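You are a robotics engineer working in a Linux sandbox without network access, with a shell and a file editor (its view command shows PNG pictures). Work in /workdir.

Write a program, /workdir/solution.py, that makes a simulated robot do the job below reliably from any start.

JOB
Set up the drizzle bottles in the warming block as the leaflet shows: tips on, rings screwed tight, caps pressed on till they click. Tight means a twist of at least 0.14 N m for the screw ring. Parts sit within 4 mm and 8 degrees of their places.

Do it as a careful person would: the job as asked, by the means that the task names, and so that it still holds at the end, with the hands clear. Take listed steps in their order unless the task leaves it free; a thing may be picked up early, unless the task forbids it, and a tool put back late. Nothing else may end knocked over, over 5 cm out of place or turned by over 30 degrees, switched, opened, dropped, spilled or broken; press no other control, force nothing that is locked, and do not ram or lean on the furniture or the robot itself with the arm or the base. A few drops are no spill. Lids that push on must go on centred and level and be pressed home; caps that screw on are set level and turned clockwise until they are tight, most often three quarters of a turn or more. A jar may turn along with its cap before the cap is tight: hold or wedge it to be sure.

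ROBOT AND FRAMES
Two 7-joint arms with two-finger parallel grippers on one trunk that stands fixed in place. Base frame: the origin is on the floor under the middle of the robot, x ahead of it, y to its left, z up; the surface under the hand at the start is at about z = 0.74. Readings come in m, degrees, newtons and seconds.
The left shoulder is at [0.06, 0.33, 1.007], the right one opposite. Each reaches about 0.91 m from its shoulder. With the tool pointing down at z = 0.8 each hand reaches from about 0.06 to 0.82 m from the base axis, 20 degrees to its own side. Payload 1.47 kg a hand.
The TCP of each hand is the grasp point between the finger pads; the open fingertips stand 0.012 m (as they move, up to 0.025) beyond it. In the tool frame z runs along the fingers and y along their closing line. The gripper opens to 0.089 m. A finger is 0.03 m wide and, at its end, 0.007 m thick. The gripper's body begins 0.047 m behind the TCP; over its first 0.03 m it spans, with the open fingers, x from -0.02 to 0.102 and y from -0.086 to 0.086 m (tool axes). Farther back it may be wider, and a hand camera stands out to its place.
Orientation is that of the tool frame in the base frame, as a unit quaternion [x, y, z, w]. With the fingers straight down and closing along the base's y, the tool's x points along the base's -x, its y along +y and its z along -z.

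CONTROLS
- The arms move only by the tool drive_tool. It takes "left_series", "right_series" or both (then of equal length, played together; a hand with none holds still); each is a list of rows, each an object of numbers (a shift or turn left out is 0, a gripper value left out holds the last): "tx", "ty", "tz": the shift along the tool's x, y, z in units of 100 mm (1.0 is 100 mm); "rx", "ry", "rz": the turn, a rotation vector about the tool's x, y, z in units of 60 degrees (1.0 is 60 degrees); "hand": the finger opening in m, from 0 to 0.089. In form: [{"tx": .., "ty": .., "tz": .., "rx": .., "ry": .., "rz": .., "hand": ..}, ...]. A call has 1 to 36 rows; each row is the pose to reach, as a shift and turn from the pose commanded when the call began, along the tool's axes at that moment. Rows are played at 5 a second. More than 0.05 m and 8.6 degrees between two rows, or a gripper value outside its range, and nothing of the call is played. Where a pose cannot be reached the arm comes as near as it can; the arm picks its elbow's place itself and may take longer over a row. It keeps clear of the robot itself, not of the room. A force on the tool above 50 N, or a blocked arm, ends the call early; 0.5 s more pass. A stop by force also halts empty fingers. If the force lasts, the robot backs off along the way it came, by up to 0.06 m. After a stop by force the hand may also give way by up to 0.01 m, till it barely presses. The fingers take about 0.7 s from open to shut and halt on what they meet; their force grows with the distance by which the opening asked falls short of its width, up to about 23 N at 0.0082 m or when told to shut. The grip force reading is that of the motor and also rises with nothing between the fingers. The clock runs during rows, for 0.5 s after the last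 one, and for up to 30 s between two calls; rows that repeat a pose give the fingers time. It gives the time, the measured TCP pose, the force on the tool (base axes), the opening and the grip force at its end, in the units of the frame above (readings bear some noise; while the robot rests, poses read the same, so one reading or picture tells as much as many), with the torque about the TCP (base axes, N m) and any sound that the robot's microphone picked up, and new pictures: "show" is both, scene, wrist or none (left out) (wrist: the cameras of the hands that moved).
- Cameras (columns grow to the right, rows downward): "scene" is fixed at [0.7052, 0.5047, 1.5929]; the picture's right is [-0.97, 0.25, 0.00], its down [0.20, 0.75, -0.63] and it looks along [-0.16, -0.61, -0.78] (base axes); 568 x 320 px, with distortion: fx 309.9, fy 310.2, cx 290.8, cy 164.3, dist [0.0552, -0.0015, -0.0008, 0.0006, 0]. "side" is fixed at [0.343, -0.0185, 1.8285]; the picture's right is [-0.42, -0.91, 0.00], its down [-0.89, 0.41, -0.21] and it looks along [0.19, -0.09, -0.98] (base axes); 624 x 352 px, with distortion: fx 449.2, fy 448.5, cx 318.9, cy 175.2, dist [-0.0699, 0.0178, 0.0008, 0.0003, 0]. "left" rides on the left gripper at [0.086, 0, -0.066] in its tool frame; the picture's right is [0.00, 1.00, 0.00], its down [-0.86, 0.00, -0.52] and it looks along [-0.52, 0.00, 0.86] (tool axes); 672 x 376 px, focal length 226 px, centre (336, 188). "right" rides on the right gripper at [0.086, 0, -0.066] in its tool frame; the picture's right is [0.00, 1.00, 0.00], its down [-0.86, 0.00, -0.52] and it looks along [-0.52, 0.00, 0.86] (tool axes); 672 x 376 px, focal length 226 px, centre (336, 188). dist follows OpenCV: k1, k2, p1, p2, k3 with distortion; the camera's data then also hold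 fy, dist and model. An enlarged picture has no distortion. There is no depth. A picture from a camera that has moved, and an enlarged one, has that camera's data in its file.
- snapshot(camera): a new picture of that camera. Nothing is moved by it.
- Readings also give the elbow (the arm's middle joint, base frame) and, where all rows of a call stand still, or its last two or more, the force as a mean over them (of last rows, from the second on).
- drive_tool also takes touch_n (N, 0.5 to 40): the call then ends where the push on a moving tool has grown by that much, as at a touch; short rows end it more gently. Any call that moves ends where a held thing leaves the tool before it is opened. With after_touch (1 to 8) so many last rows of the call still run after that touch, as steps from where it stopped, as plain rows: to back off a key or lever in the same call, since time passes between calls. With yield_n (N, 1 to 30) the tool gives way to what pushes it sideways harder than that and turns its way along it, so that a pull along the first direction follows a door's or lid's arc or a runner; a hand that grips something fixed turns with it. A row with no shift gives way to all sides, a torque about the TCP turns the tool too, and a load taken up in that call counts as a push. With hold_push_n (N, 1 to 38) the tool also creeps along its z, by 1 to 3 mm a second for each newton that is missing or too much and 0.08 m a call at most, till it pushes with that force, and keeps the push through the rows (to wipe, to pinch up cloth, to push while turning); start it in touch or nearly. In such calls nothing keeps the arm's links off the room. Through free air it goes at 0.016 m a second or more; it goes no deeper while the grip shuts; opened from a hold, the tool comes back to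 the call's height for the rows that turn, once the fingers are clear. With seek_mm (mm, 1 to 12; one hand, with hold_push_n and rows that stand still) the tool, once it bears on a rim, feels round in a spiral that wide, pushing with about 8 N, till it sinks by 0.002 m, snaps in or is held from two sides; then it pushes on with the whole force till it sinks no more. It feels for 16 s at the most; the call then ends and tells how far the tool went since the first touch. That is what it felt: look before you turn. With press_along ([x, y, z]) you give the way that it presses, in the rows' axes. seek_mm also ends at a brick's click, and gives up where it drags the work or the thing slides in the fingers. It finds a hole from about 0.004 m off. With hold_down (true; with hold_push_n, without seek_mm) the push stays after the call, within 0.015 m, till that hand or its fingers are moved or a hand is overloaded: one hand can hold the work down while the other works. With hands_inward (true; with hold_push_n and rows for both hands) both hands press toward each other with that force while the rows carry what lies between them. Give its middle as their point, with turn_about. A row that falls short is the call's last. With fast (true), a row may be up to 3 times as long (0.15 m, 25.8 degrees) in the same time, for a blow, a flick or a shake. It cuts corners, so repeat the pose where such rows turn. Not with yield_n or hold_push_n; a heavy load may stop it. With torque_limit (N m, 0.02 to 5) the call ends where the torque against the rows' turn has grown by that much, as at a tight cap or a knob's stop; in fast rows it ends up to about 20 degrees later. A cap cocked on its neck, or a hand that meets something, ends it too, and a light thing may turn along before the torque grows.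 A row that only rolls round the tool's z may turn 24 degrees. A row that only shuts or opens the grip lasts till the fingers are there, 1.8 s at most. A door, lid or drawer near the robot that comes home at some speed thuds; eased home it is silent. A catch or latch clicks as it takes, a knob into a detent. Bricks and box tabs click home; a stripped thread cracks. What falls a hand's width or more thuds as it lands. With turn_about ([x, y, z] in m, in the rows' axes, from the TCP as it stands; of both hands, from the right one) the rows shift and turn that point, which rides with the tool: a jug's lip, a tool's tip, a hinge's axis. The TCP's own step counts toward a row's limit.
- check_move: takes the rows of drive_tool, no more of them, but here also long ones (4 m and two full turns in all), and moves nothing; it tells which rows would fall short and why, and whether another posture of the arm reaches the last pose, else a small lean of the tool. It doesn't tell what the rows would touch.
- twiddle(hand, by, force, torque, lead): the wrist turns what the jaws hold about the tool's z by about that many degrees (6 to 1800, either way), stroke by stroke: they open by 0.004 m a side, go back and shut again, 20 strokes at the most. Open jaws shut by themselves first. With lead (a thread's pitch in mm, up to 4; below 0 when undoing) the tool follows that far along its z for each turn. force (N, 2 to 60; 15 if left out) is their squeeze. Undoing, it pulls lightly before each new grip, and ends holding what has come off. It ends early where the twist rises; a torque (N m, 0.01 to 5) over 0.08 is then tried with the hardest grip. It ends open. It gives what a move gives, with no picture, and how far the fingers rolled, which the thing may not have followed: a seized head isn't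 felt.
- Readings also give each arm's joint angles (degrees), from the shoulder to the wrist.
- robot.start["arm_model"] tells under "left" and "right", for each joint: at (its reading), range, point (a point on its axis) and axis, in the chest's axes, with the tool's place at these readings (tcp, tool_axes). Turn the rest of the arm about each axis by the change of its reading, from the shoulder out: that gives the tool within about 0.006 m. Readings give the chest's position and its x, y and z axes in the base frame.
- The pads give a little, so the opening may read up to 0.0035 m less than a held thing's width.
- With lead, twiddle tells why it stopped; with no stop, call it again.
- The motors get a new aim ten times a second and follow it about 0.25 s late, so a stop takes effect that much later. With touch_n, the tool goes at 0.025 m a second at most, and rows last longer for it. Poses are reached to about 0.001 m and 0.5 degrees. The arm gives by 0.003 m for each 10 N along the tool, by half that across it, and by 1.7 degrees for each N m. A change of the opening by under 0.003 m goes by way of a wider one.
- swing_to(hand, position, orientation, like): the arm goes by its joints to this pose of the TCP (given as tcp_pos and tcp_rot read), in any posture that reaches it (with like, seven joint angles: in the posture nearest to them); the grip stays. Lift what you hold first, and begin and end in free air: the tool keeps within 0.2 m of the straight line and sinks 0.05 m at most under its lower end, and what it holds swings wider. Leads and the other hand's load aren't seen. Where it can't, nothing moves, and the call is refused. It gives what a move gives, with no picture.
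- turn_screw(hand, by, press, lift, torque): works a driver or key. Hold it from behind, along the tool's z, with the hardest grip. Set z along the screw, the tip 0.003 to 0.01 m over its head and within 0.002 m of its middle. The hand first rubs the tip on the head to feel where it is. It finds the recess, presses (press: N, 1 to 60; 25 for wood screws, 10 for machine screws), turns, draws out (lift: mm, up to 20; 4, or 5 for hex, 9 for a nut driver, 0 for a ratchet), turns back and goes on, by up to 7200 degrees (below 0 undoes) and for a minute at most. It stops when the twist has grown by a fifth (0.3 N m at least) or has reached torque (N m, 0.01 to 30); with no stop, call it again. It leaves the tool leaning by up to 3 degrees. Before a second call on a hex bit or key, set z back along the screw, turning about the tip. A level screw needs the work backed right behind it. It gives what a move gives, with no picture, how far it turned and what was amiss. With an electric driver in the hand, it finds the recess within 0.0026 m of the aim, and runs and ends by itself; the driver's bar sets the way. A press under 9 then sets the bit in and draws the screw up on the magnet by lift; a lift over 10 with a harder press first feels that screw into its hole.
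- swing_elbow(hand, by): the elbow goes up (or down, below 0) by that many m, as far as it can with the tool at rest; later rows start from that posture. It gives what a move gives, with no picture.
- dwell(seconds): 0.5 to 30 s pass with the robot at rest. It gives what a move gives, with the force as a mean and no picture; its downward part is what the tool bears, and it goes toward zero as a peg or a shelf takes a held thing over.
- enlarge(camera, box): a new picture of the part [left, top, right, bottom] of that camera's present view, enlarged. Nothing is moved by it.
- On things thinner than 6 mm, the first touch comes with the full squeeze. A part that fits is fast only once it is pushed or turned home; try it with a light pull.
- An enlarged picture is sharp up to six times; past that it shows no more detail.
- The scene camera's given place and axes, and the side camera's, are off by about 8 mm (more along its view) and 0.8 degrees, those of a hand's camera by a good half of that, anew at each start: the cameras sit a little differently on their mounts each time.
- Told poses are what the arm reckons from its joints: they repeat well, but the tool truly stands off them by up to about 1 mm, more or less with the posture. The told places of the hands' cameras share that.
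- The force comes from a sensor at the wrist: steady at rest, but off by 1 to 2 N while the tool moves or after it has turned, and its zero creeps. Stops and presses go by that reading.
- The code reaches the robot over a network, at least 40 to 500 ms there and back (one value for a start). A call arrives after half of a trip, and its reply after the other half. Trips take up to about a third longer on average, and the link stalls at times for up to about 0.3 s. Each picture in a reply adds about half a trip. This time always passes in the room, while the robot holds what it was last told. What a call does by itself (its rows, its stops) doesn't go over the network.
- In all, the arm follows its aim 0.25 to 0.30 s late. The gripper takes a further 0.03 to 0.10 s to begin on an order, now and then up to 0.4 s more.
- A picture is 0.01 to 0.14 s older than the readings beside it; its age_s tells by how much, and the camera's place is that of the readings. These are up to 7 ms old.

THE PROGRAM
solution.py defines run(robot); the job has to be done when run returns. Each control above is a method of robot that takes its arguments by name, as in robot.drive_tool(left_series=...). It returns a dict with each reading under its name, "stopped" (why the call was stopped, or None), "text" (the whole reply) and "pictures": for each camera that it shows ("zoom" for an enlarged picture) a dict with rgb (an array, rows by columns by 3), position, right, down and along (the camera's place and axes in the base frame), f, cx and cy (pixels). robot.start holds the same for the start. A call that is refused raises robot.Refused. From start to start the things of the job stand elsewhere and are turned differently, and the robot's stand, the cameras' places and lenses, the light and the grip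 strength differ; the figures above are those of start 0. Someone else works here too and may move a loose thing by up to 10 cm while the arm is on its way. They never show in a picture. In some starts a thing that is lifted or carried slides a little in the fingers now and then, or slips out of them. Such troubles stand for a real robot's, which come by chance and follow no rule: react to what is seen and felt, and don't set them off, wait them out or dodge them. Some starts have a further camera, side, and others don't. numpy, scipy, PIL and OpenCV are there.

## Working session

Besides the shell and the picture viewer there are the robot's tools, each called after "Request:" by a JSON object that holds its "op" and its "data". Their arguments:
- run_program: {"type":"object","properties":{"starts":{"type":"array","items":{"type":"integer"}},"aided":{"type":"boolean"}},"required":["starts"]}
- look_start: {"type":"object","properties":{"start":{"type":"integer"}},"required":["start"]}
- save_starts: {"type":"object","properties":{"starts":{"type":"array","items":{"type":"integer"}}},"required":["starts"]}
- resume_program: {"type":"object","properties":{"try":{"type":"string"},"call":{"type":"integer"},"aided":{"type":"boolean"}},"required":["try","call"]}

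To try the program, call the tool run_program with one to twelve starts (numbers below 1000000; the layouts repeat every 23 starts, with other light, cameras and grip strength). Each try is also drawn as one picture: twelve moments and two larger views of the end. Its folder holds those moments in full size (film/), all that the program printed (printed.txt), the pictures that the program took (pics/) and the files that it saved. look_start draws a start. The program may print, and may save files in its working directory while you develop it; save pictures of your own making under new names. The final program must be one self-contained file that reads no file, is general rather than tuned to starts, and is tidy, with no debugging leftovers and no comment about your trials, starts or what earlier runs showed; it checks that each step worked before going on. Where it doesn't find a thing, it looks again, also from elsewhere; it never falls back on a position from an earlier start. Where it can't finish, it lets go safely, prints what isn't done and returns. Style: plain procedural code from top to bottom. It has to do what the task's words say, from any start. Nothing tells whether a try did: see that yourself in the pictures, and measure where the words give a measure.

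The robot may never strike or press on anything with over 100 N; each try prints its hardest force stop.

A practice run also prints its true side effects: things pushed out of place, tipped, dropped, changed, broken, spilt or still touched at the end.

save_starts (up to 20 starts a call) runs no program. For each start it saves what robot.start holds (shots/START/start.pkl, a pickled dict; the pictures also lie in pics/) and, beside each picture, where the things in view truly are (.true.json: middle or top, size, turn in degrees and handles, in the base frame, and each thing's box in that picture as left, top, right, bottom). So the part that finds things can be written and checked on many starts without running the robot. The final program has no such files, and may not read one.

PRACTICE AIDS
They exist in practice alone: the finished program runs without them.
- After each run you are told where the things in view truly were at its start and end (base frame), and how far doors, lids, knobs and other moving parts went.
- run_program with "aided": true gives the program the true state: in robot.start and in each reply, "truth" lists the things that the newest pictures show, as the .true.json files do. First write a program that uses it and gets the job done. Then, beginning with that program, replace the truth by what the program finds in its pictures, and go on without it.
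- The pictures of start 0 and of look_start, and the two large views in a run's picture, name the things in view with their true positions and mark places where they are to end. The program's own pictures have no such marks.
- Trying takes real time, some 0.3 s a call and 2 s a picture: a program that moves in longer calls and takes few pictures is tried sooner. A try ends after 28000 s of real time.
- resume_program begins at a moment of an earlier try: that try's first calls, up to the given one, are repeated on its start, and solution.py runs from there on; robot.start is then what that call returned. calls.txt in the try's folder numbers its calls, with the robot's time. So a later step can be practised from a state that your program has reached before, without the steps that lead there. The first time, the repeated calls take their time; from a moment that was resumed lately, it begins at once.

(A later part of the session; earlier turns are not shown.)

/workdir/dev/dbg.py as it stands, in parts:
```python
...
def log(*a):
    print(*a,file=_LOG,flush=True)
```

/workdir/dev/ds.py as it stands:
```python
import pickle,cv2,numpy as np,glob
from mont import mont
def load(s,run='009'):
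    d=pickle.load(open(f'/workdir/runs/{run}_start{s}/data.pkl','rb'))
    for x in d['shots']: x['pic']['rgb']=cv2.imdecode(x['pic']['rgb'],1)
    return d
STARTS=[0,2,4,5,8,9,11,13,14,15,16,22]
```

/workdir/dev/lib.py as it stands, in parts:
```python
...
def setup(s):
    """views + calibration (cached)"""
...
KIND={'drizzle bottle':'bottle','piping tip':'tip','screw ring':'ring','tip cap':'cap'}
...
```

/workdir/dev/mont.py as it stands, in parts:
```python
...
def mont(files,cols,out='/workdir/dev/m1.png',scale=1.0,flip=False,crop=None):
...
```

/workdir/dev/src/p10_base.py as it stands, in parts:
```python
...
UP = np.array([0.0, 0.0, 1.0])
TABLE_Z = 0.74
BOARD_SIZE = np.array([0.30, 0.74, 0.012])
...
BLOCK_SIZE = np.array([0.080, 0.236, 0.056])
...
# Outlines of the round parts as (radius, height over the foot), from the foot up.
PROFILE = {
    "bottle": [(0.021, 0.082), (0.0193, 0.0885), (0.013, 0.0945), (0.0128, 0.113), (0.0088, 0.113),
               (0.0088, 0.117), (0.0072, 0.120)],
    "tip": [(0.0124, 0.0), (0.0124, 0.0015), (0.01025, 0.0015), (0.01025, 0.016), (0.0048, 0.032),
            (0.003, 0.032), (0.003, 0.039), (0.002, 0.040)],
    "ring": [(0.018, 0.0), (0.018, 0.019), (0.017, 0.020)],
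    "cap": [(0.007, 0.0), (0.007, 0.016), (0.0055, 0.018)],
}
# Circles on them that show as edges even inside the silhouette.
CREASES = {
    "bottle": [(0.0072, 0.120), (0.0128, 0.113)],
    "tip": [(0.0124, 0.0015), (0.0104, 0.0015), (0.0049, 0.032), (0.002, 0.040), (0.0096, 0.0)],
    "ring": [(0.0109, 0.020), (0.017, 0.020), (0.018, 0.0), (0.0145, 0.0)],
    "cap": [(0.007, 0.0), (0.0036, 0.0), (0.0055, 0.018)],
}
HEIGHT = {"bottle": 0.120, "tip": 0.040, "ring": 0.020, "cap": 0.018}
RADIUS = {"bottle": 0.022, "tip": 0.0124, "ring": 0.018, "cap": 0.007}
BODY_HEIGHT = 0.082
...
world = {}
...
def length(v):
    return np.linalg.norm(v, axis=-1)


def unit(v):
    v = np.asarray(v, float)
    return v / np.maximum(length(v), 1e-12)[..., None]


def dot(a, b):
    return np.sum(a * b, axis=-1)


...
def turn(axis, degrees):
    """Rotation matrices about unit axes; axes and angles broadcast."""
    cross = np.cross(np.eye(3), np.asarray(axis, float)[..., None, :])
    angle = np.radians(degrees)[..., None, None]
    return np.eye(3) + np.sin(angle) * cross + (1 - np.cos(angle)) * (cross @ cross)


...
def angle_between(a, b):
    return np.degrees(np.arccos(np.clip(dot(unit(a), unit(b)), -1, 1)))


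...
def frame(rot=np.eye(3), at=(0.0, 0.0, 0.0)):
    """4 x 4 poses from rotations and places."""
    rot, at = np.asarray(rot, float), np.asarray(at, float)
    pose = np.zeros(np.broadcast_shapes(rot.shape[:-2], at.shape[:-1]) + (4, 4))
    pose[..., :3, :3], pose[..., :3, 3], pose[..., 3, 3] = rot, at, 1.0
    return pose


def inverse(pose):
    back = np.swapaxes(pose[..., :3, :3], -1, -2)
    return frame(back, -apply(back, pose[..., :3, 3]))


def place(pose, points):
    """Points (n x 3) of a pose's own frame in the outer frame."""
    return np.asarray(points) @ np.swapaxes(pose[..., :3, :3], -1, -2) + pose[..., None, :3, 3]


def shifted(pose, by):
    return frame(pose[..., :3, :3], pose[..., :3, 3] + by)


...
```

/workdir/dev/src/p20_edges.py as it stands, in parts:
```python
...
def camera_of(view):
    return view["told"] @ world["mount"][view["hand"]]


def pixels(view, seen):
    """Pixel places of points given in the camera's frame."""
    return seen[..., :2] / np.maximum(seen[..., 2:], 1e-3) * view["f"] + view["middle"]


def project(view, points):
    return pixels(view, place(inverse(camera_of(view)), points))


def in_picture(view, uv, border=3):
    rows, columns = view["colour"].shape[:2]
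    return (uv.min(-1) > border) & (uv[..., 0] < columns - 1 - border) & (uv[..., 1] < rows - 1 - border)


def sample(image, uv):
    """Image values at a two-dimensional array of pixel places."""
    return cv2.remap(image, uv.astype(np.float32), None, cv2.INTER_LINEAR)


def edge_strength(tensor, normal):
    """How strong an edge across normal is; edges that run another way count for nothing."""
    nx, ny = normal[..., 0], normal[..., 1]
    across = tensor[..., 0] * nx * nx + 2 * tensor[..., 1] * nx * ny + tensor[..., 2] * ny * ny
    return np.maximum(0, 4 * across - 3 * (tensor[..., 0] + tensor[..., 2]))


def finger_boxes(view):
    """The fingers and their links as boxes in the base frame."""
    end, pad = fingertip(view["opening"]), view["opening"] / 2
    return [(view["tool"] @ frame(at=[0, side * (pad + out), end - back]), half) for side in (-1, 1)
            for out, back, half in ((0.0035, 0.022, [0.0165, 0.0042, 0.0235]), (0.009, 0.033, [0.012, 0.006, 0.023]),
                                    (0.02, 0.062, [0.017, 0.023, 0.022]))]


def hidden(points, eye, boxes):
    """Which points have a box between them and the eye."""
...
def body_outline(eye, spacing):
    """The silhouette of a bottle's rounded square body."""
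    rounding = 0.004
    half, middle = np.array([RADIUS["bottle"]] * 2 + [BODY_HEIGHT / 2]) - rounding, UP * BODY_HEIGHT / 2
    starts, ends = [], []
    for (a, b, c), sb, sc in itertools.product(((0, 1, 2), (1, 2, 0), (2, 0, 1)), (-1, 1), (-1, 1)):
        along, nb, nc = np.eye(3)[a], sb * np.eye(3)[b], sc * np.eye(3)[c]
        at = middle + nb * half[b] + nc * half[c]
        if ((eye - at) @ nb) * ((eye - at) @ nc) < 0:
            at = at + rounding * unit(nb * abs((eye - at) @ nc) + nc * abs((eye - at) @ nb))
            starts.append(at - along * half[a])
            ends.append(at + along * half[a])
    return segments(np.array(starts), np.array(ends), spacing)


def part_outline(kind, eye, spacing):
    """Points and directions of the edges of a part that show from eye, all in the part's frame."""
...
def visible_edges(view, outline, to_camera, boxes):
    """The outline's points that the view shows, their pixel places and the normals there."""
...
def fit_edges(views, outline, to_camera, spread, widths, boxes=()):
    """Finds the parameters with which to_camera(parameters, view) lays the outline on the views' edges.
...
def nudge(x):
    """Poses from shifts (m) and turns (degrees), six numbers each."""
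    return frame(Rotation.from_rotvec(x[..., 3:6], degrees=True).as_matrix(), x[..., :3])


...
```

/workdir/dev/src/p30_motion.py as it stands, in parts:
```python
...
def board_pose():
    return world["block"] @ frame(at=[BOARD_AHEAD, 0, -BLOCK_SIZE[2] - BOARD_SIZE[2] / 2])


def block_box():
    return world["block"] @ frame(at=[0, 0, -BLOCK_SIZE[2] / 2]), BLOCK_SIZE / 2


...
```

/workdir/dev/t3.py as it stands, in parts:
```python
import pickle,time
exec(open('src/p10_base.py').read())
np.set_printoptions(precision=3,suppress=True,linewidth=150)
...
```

View /workdir/dev/m1.png

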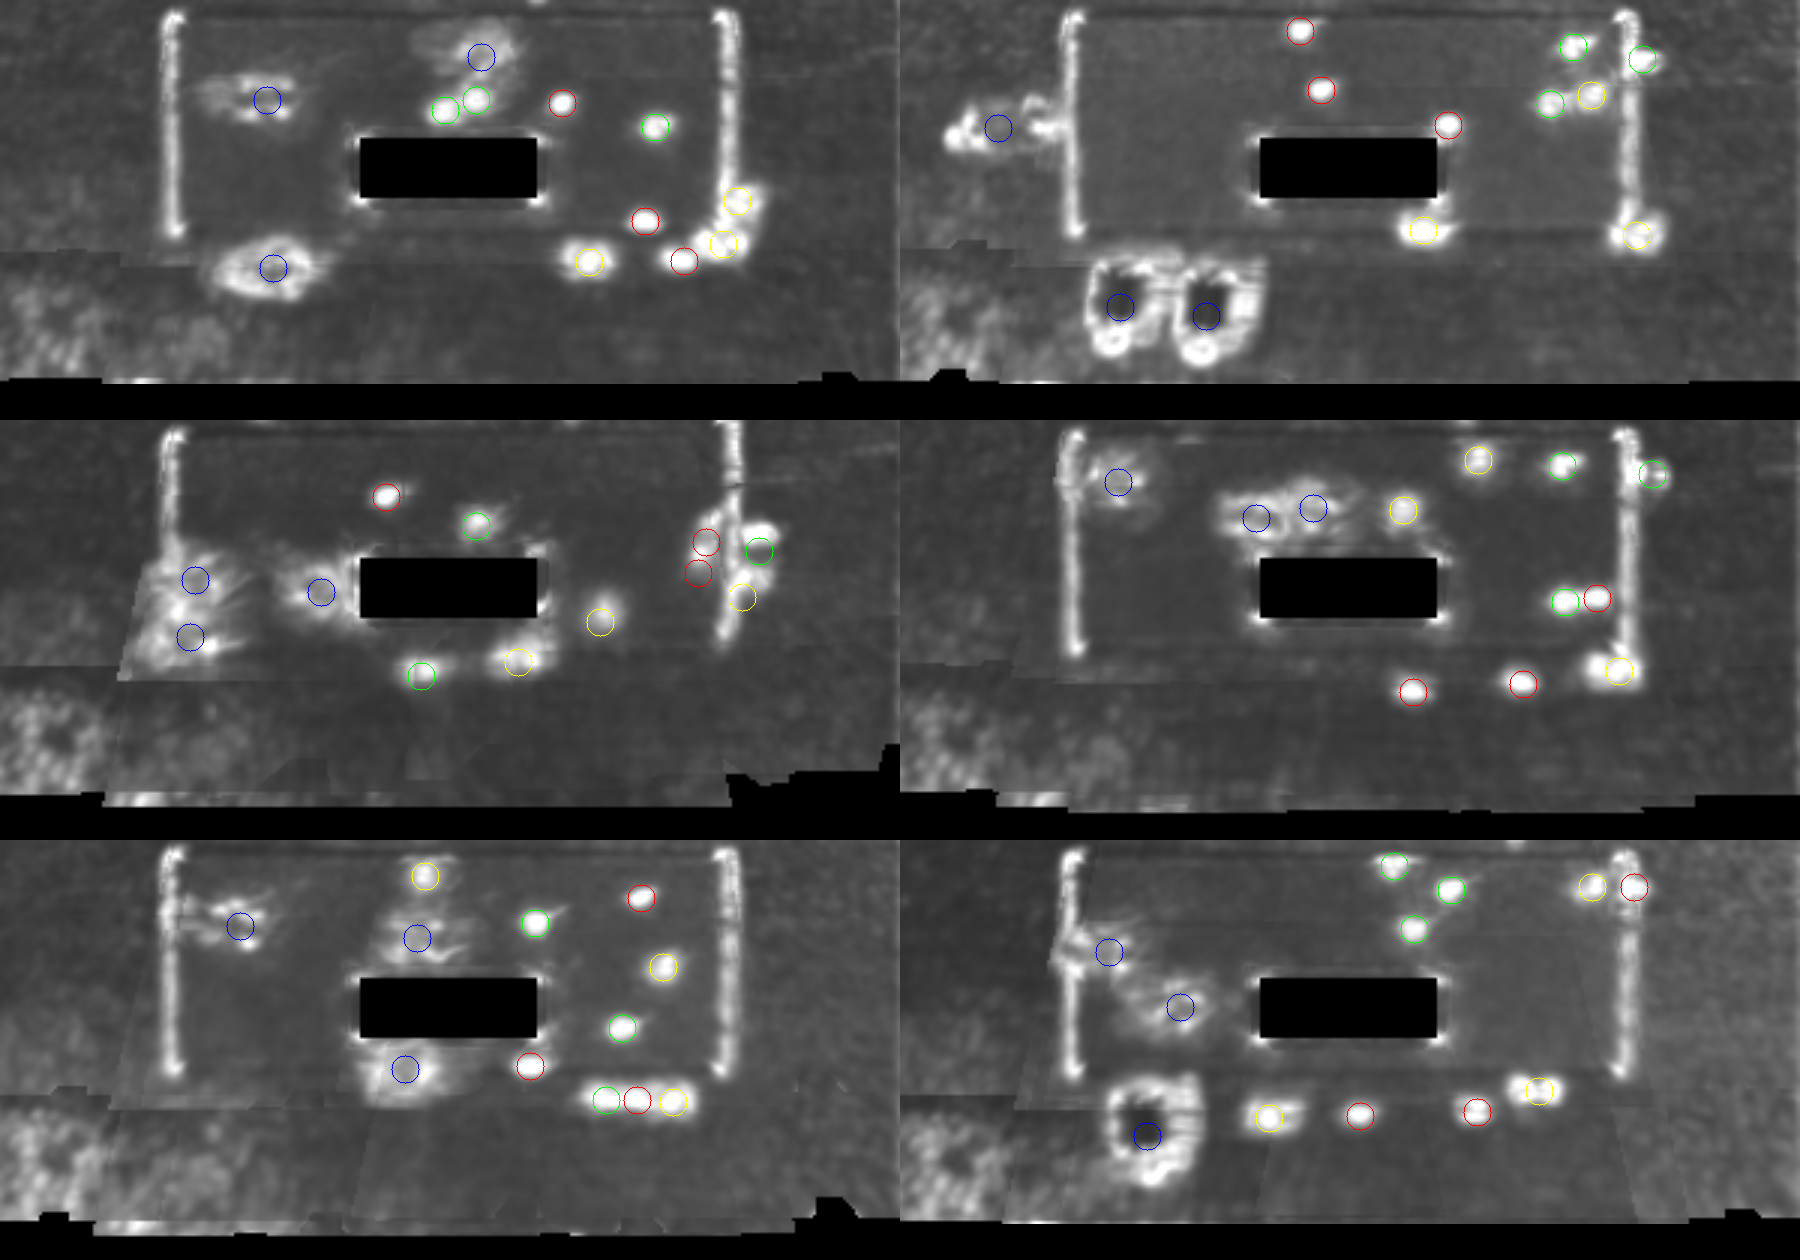

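```bash
cd /workdir/dev; python - <<'E'
import re
p='src/p10_base.py'; s=open(p).read()
a=s.index('PROFILE = {'); b=s.index('HEIGHT = {')
s=s[:a]+'''PROFILE = {
    "bottle": [(0.021, 0.082), (0.0193, 0.0885), (0.013, 0.0945), (0.0128, 0.113), (0.0088, 0.113),
               (0.0088, 0.117), (0.0071, 0.120)],
    "tip": [(0.0125, 0.0), (0.0125, 0.0015), (0.0104, 0.0015), (0.0104, 0.015), (0.005, 0.032),
            (0.003, 0.032), (0.003, 0.0387), (0.002, 0.040)],
    "ring": [(0.01805, 0.0), (0.01805, 0.019), (0.0169, 0.020)],
    "cap": [(0.00695, 0.0), (0.0069, 0.0158), (0.0055, 0.018)],
}
# Circles on them that show as edges even inside the silhouette.
CREASES = {
    "bottle": [(0.0071, 0.120), (0.0128, 0.113)],
    "tip": [(0.0125, 0.0015), (0.01045, 0.0015), (0.005, 0.032), (0.002, 0.040), (0.0096, 0.0)],
    "ring": [(0.0109, 0.020), (0.0169, 0.020), (0.01805, 0.0), (0.0145, 0.0)],
    "cap": [(0.00695, 0.0), (0.0036, 0.0), (0.0055, 0.018)],
}
'''+s[b:]
s=s.replace('"tip": 0.0124, "ring"','"tip": 0.0125, "ring"')
open(p,'w').write(s)
p='src/p20_edges.py'; s=open(p).read()
s=s.replace("rounding = 0.004","rounding = 0.005")
open(p,'w').write(s)
E
cat > src/p25_find.py <<'E'


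# ---------------------------------------------------------------------------------------------
# Finding the loose parts
# ---------------------------------------------------------------------------------------------
def resting_turns(kind):
    """The ways a part may stand, lie or lean, as rotations."""
    tilts = {"bottle": {0: range(0, 90, 15), 90: range(0, 360, 8)},
             "tip": {0: [0], 107: range(0, 360, 18)},
             "ring": {0: [0], 180: [0], 22: range(0, 360, 45), 40: range(0, 360, 40), 90: range(0, 360, 20)},
             "cap": {0: [0], 180: [0], 90: range(0, 360, 24)}}[kind]
    return np.array([turn(UP, yaw) @ turn([0, 1, 0], tilt) for tilt in tilts for yaw in tilts[tilt]])


def lowest(kind, pose):
    """The height of a part's lowest point."""
    upward = pose[..., 2, :3]
    if kind == "bottle":
        return (pose[..., 2, 3] + RADIUS[kind] * -np.abs(upward[..., :2]).sum(-1)
                + np.minimum(0, BODY_HEIGHT * upward[..., 2]))
    radius, height = np.array(PROFILE[kind]).T
    return pose[..., 2, 3] + np.min(upward[..., 2:] * height - length(upward[..., :2])[..., None] * radius, -1)


def centre_of(part):
    return place(part["pose"], [UP * HEIGHT[part["kind"]] / 2])[0]


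def inside(box, points, margin=0.0):
    """Which points lie over or under a box."""
    return (np.abs(place(inverse(box[0]), points)[..., :2]) < np.asarray(box[1])[:2] + margin).all(-1)


def floors_near(spot, reach):
    """The heights of the surfaces within reach of a spot."""
    board = world["board"], BOARD_SIZE / 2
    there = [not inside(board, [spot], -reach)[0], inside(board, [spot], reach)[0], inside(block_box(), [spot])[0]]
    return np.array([TABLE_Z, TABLE_Z + BOARD_SIZE[2], TABLE_Z + BOARD_SIZE[2] + BLOCK_SIZE[2]])[there]


def edge_maps(view):
    """Coarse maps of how near an edge lies, for eight directions, and the size of their cells in pixels."""
    if "maps" not in view:
        camera = camera_of(view)
        cell = max(1, round(0.0011 * view["f"] * -camera[2, 2] / (camera[2, 3] - TABLE_Z)))
        maps = []
        for angle in np.arange(8) * np.pi / 8:
            strength = edge_strength(view["tensor"], np.array([np.cos(angle), np.sin(angle)], np.float32))
            strength = cv2.dilate(strength / (2 + strength), np.ones((cell, cell), np.uint8))
            maps.append(cv2.GaussianBlur(strength[cell // 2::cell, cell // 2::cell], (0, 0), 0.9))
        view["maps"] = np.array(maps), cell
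    return view["maps"]


def busy_spots(views, height, middle, half, boxes):
    """Places at a height where all views show edges that run several ways."""
    grid = np.stack(np.meshgrid(*(np.arange(m - h, m + h, 0.004) for m, h in zip(middle, half)), [height],
                                indexing="ij"), -1)[:, :, 0]
    total, count = np.zeros(grid.shape[:2]), np.zeros(grid.shape[:2])
    for view in views:
        if "busy" not in view:
            energy = view["tensor"][..., :1] + view["tensor"][..., 2:]
            mean = cv2.GaussianBlur(view["tensor"] * energy / (2 + energy ** 2), (0, 0), 5.0 * edge_maps(view)[1])
            view["busy"] = (mean[..., 0] + mean[..., 2]) / 2 - np.hypot((mean[..., 0] - mean[..., 2]) / 2, mean[..., 1])
        uv = project(view, grid)
        covered = hidden(grid.reshape(-1, 3), camera_of(view)[:3, 3], finger_boxes(view) + boxes)
        shown = in_picture(view, uv, 6) & ~covered.reshape(total.shape)
        total += shown * np.log(np.maximum(sample(view["busy"], uv), 0) + 0.004)
        count += shown
    busy = np.exp(total / np.maximum(count, 1)) * (count > 0)
    peaks = (busy == cv2.dilate(busy, np.ones((5, 5), np.uint8))) & (busy > 0.03)
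    return list(grid[peaks][np.argsort(-busy[peaks])[:45]])


def views_on(views, spot, boxes, most):
    """The views that show a spot best, from places apart."""
    def angle_to(view):
        return unit(camera_of(view)[:3, 3] - spot)

    good = [view for view in views if in_picture(view, project(view, [spot]), 8)[0]
            and not hidden(spot[None], camera_of(view)[:3, 3], finger_boxes(view) + boxes)[0]]
    return sorted(good, key=lambda view: -angle_to(view)[2])[:most]


def fit_part(views, kind, pose, spread, widths, boxes, floor=None):
    """Fits a part's pose to the views; spread is for shift, tilt and spin. With floor it rests at that height."""
    middle = frame(at=UP * HEIGHT[kind] / 2)

    def pose_at(x):
        moved = shifted(pose @ middle @ nudge(x * [0, 0, 0, 1, 1, 1]) @ inverse(middle), x[..., :3])
        return moved if floor is None else shifted(moved, (floor + x[..., 2] - lowest(kind, moved))[..., None] * UP)

    x, share, in_sight = fit_edges(views, lambda eye, spacing: part_outline(kind, eye, spacing),
                                   lambda x, view: inverse(camera_of(view)) @ pose_at(x), spread, widths, boxes)
    return dict(kind=kind, pose=pose_at(x), share=share, in_sight=in_sight)


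def scan(views, kind, spot, reach, boxes, tries=3):
    """Tries every resting pose of a kind of part around spot (for a bottle: its neck) and fits the best ones."""
    steps = np.arange(-reach, reach + 0.001, 0.002)
    grid = np.array(list(itertools.product(spot[0] + steps, spot[1] + steps, floors_near(spot, reach + 0.02))))
    anchor = UP * (0.105 if kind == "bottle" else HEIGHT[kind] / 2)
    ranked = []
    for rot in resting_turns(kind):
        rise = (rot @ anchor)[2] - lowest(kind, frame(rot))
        if abs(grid[0, 2] + rise - spot[2]) > 0.05:
            continue
        anchors = grid + UP * rise
        total, count = np.zeros(len(grid)), 0
        for view in views:
            pose = frame(rot, anchors.mean(0) - rot @ anchor)
            _, uv, normal, _ = visible_edges(view, lambda eye, spacing: part_outline(kind, eye, 1.6 * spacing),
                                             inverse(camera_of(view)) @ pose, boxes)
            maps, cell = edge_maps(view)
            shift = project(view, anchors) - project(view, [anchors.mean(0)])
            u, v = np.moveaxis(((uv[:, None] + shift + 0.5) / cell).astype(int), -1, 0)
            bins = np.round(np.arctan2(normal[:, 1], normal[:, 0]) * 8 / np.pi).astype(int) % 8
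            total += maps[bins[:, None], v.clip(0, maps.shape[1] - 1), u.clip(0, maps.shape[2] - 1)].sum(0)
            count += len(uv)
        best = total.argmax()
        ranked.append((total[best] / (count + 10), frame(rot, anchors[best] - rot @ anchor), grid[best, 2]))
    ranked.sort(key=lambda entry: -entry[0])
    spin = 5.0 if kind == "bottle" else 0.01
    fits = [dict(fit_part(views, kind, pose, [0.003, 0.003, 0.001, 6.0, 6.0, spin],
                          [0.003, 0.002, 0.001, 0.0005, 0.0003], boxes, floor), floor=floor,rough=worth)
            for worth, pose, floor in ranked[:tries] if worth > 0.2]
    return max(fits, key=lambda part: part["share"], default=None)


def colour_of(views, part):
    """The middle colour of a part's body."""
    colours = []
    for view in views:
        along = np.linspace(0.15, 0.6 if part["kind"] == "bottle" else 0.85, 7)[:, None] * UP * HEIGHT[part["kind"]]
        uv = project(view, place(part["pose"], along))
        colours += list(sample(view["colour"], uv[None])[0][in_picture(view, uv)])
    return np.median(colours, 0) + 1.0


def redness(colour):
    return np.log(colour[..., 0] / colour[..., 1]) - 0.5 * np.abs(np.log(colour[..., 1] / colour[..., 2]))
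E
cat > t9.py <<'E'
from lib import *
def truth_at(d,c):
    T=[t for t in d['truth'] if t['name'] in KIND]; t=min(T,key=lambda t:length(np.array(t['centre'])-c))
    e=length(np.array(t['centre'])-c)
    return (KIND[t['name']],t['tilt'],round(e*1e3,1)) if e<0.03 else None
for s in map(int,sys.argv[1:]):
    d,V=setup(s); vs=[v for v in V if v['tag']!='close']
    b=world['block'][:3,3]; world['board']=board_pose()
    mid,half=[(0.3+b[0]+0.225)/2,b[1]],[(b[0]+0.225-0.3)/2,0.6]
    boxes=[block_box()]
    t0=time.time()
    low=busy_spots(vs,0.762,mid,half,boxes); high=busy_spots(vs,0.86,mid,half,boxes)
    print(s,len(low),len(high),time.time()-t0)
    for k in ['bottle','ring','cap','tip']:
        t0=time.time(); out=[]
        for sp in low+high*(k=='bottle'):
            w=views_on(vs,sp,boxes,3)
            p=scan(w,k,sp,0.012,boxes) if w else None
            if p: out.append((p,w))
        out.sort(key=lambda a:-a[0]['share'])
        print(k,round(time.time()-t0,1),len(out))
        for p,w in out[:7]:
            c=centre_of(p); col=colour_of(w,p)
            print('   ',np.round(c,3),round(p['share'],2),round(p['rough'],2),round(p['in_sight'],1),'tilt',round(angle_between(p['pose'][:3,2],UP)),col.round(),round(redness(col),2),truth_at(d,c))
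E
python t9.py 9 16
```

```text
9 45 45 1.6764421463012695
bottle 12.9 53
    [0.62 0.45 0.76] 0.68 0.22 2.0 tilt 91 [69. 50. 42.] 0.25 ('bottle', 90, np.float64(0.9))
    [0.62 0.45 0.76] 0.68 0.56 2.0 tilt 91 [69. 50. 42.] 0.25 ('bottle', 90, np.float64(0.9))
    [0.62 0.45 0.76] 0.68 0.25 2.0 tilt 91 [69. 50. 42.] 0.25 ('bottle', 90, np.float64(0.9))
    [0.37 0.17 0.76] 0.58 0.27 3.0 tilt 90 [204. 202. 194.] -0.01 ('bottle', 90, np.float64(1.1))
    [0.37 0.17 0.76] 0.58 0.4 3.0 tilt 90 [204. 202. 194.] -0.01 ('bottle', 90, np.float64(1.1))
    [0.37 0.17 0.76] 0.58 0.39 3.0 tilt 90 [204. 202. 194.] -0.01 ('bottle', 90, np.float64(1.1))
    [0.38 0.28 0.76] 0.56 0.25 3.0 tilt 90 [203. 153. 172.] 0.22 ('bottle', 90, np.float64(1.1))
ring 7.5 42
    [ 0.54 -0.12  0.77] 0.77 0.44 0.1 tilt 89 [256. 255. 250.] -0.01 None
    [ 0.48 -0.4   0.76] 0.73 0.63 3.0 tilt 20 [104.  93.  81.] 0.03 ('ring', 23, np.float64(2.0))
    [ 0.48 -0.4   0.76] 0.73 0.62 3.0 tilt 20 [104.  93.  81.] 0.03 ('ring', 23, np.float64(2.0))
    [ 0.48 -0.12  0.76] 0.68 0.48 2.4 tilt 5 [62. 74. 72.] -0.19 ('ring', 0, np.float64(0.8))
    [ 0.66 -0.34  0.76] 0.68 0.75 2.8 tilt 3 [57. 68. 66.] -0.19 ('ring', 0, np.float64(1.9))
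    [ 0.66 -0.34  0.76] 0.68 0.75 2.8 tilt 3 [57. 68. 66.] -0.19 ('ring', 0, np.float64(1.9))
    [ 0.71 -0.4   0.77] 0.65 0.29 1.0 tilt 78 [100.  84.  63.] 0.02 ('tip', 0, np.float64(20.6))
cap 3.6 45
    [0.75 0.04 0.76] 0.86 0.77 3.0 tilt 2 [176.  67.  65.] 0.94 ('cap', 0, np.float64(0.9))
    [ 0.62 -0.15  0.76] 0.85 0.77 3.0 tilt 1 [172.  78.  74.] 0.76 ('cap', 0, np.float64(0.5))
    [ 0.53 -0.13  0.76] 0.68 0.56 1.7 tilt 81 [55. 60. 58.] -0.11 None
    [0.67 0.02 0.76] 0.68 0.81 3.0 tilt 2 [196. 113. 109.] 0.53 ('cap', 0, np.float64(0.6))
    [0.53 0.09 0.76] 0.65 0.52 1.7 tilt 82 [60. 68. 64.] -0.15 None
    [ 0.47 -0.09  0.75] 0.64 0.37 2.7 tilt 92 [137. 112.  86.] 0.07 None
    [ 0.6  -0.13  0.76] 0.58 0.33 1.1 tilt 108 [77. 95. 93.] -0.23 None
tip 5.2 43
    [0.59 0.09 0.76] 0.79 0.25 0.1 tilt 107 [73. 95. 96.] -0.27 None
    [ 0.73 -0.32  0.77] 0.59 0.6 3.0 tilt 1 [70. 86. 83.] -0.22 ('tip', 0, np.float64(0.5))
    [ 0.73 -0.32  0.77] 0.59 0.58 3.0 tilt 1 [70. 86. 83.] -0.22 ('tip', 0, np.float64(0.5))
    [ 0.65 -0.29  0.77] 0.53 0.56 3.0 tilt 0 [82. 90. 87.] -0.11 ('tip', 0, np.float64(2.0))
    [ 0.65 -0.29  0.77] 0.53 0.55 3.0 tilt 0 [82. 90. 87.] -0.11 ('tip', 0, np.float64(2.0))
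    [ 0.6  -0.13  0.76] 0.45 0.31 0.6 tilt 117 [77. 96. 93.] -0.23 None
    [0.75 0.05 0.75] 0.43 0.47 3.0 tilt 106 [100. 108. 108.] -0.07 ('cap', 0, np.float64(15.7))
16 45 45 1.42706298828125
bottle 11.8 50
    [0.62 0.1  0.78] 0.83 0.36 0.1 tilt 93 [228. 225. 220.] 0.0 None
    [0.76 0.34 0.81] 0.69 0.52 1.0 tilt 0 [250. 219. 185.] 0.05 ('bottle', 0, np.float64(0.9))
    [0.76 0.34 0.81] 0.69 0.38 1.0 tilt 0 [249. 217. 183.] 0.05 ('bottle', 0, np.float64(0.9))
    [0.72 0.08 0.81] 0.58 0.48 3.0 tilt 1 [224. 188. 173.] 0.13 ('bottle', 0, np.float64(1.1))
    [0.72 0.08 0.81] 0.58 0.49 3.0 tilt 1 [224. 188. 173.] 0.13 ('bottle', 0, np.float64(1.1))
    [0.72 0.08 0.81] 0.58 0.47 3.0 tilt 1 [224. 188. 173.] 0.13 ('bottle', 0, np.float64(1.1))
    [0.72 0.08 0.81] 0.58 0.48 3.0 tilt 1 [224. 188. 173.] 0.13 ('bottle', 0, np.float64(1.1))
ring 7.9 42
    [ 0.5  -0.33  0.75] 0.77 0.76 2.9 tilt 5 [96. 80. 64.] 0.07 ('ring', 0, np.float64(2.5))
    [0.64 0.14 0.77] 0.73 0.57 0.2 tilt 97 [254. 254. 241.] -0.03 None
    [ 0.72 -0.04  0.76] 0.72 0.66 3.0 tilt 10 [81. 98. 87.] -0.25 ('ring', 0, np.float64(1.7))
    [ 0.77 -0.35  0.76] 0.69 0.37 1.0 tilt 79 [107.  87.  64.] 0.06 ('tip', 107, np.float64(29.6))
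    [ 0.79 -0.14  0.76] 0.62 0.71 3.0 tilt 1 [76. 92. 81.] -0.25 ('ring', 0, np.float64(1.0))
    [ 0.79 -0.14  0.76] 0.62 0.71 3.0 tilt 1 [76. 92. 81.] -0.25 ('ring', 0, np.float64(1.0))
    [ 0.58 -0.07  0.77] 0.6 0.42 1.7 tilt 80 [73. 84. 82.] -0.15 None
cap 3.6 44
    [ 0.47 -0.06  0.75] 0.83 0.68 3.0 tilt 1 [170.  70.  62.] 0.82 ('cap', 0, np.float64(1.3))
    [ 0.49 -0.2   0.75] 0.81 0.67 3.0 tilt 2 [178.  46.  43.] 1.33 ('cap', 0, np.float64(1.5))
    [ 0.6  -0.3   0.76] 0.78 0.72 3.0 tilt 2 [128.  37.  36.] 1.21 ('cap', 0, np.float64(1.0))
    [ 0.58 -0.08  0.76] 0.68 0.38 1.6 tilt 81 [50. 57. 55.] -0.15 None
    [ 0.76 -0.35  0.76] 0.65 0.41 1.0 tilt 81 [97. 80. 62.] 0.06 ('tip', 107, np.float64(29.9))
    [ 0.76 -0.35  0.76] 0.65 0.42 1.0 tilt 81 [97. 80. 62.] 0.06 ('tip', 107, np.float64(29.9))
    [0.58 0.14 0.76] 0.55 0.46 1.5 tilt 81 [76. 81. 77.] -0.1 None
tip 5.2 38
    [0.64 0.14 0.76] 0.76 0.31 0.1 tilt 109 [256. 255. 240.] -0.03 None
    [ 0.78 -0.26  0.77] 0.66 0.64 3.0 tilt 0 [ 99. 108. 103.] -0.11 ('tip', 0, np.float64(1.2))
    [ 0.78 -0.26  0.77] 0.66 0.63 3.0 tilt 0 [ 99. 108. 103.] -0.11 ('tip', 0, np.float64(1.2))
    [ 0.77 -0.37  0.75] 0.61 0.32 1.0 tilt 102 [101.  89.  73.] 0.04 ('tip', 107, np.float64(1.6))
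    [ 0.6  -0.26  0.77] 0.55 0.51 3.0 tilt 1 [82. 87. 83.] -0.09 ('tip', 0, np.float64(0.9))
    [ 0.6  -0.26  0.77] 0.55 0.52 3.0 tilt 1 [82. 87. 83.] -0.09 ('tip', 0, np.float64(0.9))
    [ 0.65 -0.08  0.76] 0.54 0.32 0.6 tilt 119 [78. 99. 97.] -0.24 None
```

```bash
cd /workdir/dev; cat > t10.py <<'E'
from lib import *
def variants(rgb):
    out=[]
    colour = cv2.GaussianBlur(rgb.astype(np.float32), (0, 0), 0.9)
    level = cv2.GaussianBlur(colour.mean(2), (0, 0), 4.0)[..., None] + 25.0
    for mode in range(3):
        c=colour-(0.0 if mode==0 else 1.0)*cv2.GaussianBlur(colour,(0,0),2.0)*(mode==1)
        gx = cv2.Sobel(c, cv2.CV_32F, 1, 0) / (8 * level); gy = cv2.Sobel(c, cv2.CV_32F, 0, 1) / (8 * level)
        tensor = np.dstack([dot(gx, gx), dot(gx, gy), dot(gy, gy)])
        e=tensor[...,0]+tensor[...,2]
        grain=np.median(e)
        if mode==2:
            bg=cv2.medianBlur(np.clip(np.sqrt(e)*2000,0,255).astype(np.uint8),51)/2000.
            e=e/(6*bg**2+1e-4)
        else: e=e/(6*grain+1e-4)
        print(mode,grain,end=' | ')
        out.append(cv2.cvtColor((255*e/(1+e)).astype(np.uint8),8))
    print()
    return out
ims=[]
for s,i in ((9,5),(16,5),(2,4),(8,4)):
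    d=load(s); x=[x for x in d['shots'] if x['tag']=='survey'][i]
    ims+=variants(x['pic']['rgb'])
mont(ims,3,scale=0.9)
E
python t10.py
```

```text
0 0.0001665322 | 1 3.2690175e-05 | 2 0.0001665322 | 
0 0.00018482724 | 1 2.680342e-05 | 2 0.00018482724 | 
0 0.00022407321 | 1 2.4709076e-05 | 2 0.00022407321 | 
0 0.00022019347 | 1 2.4811307e-05 | 2 0.00022019347 | 
```

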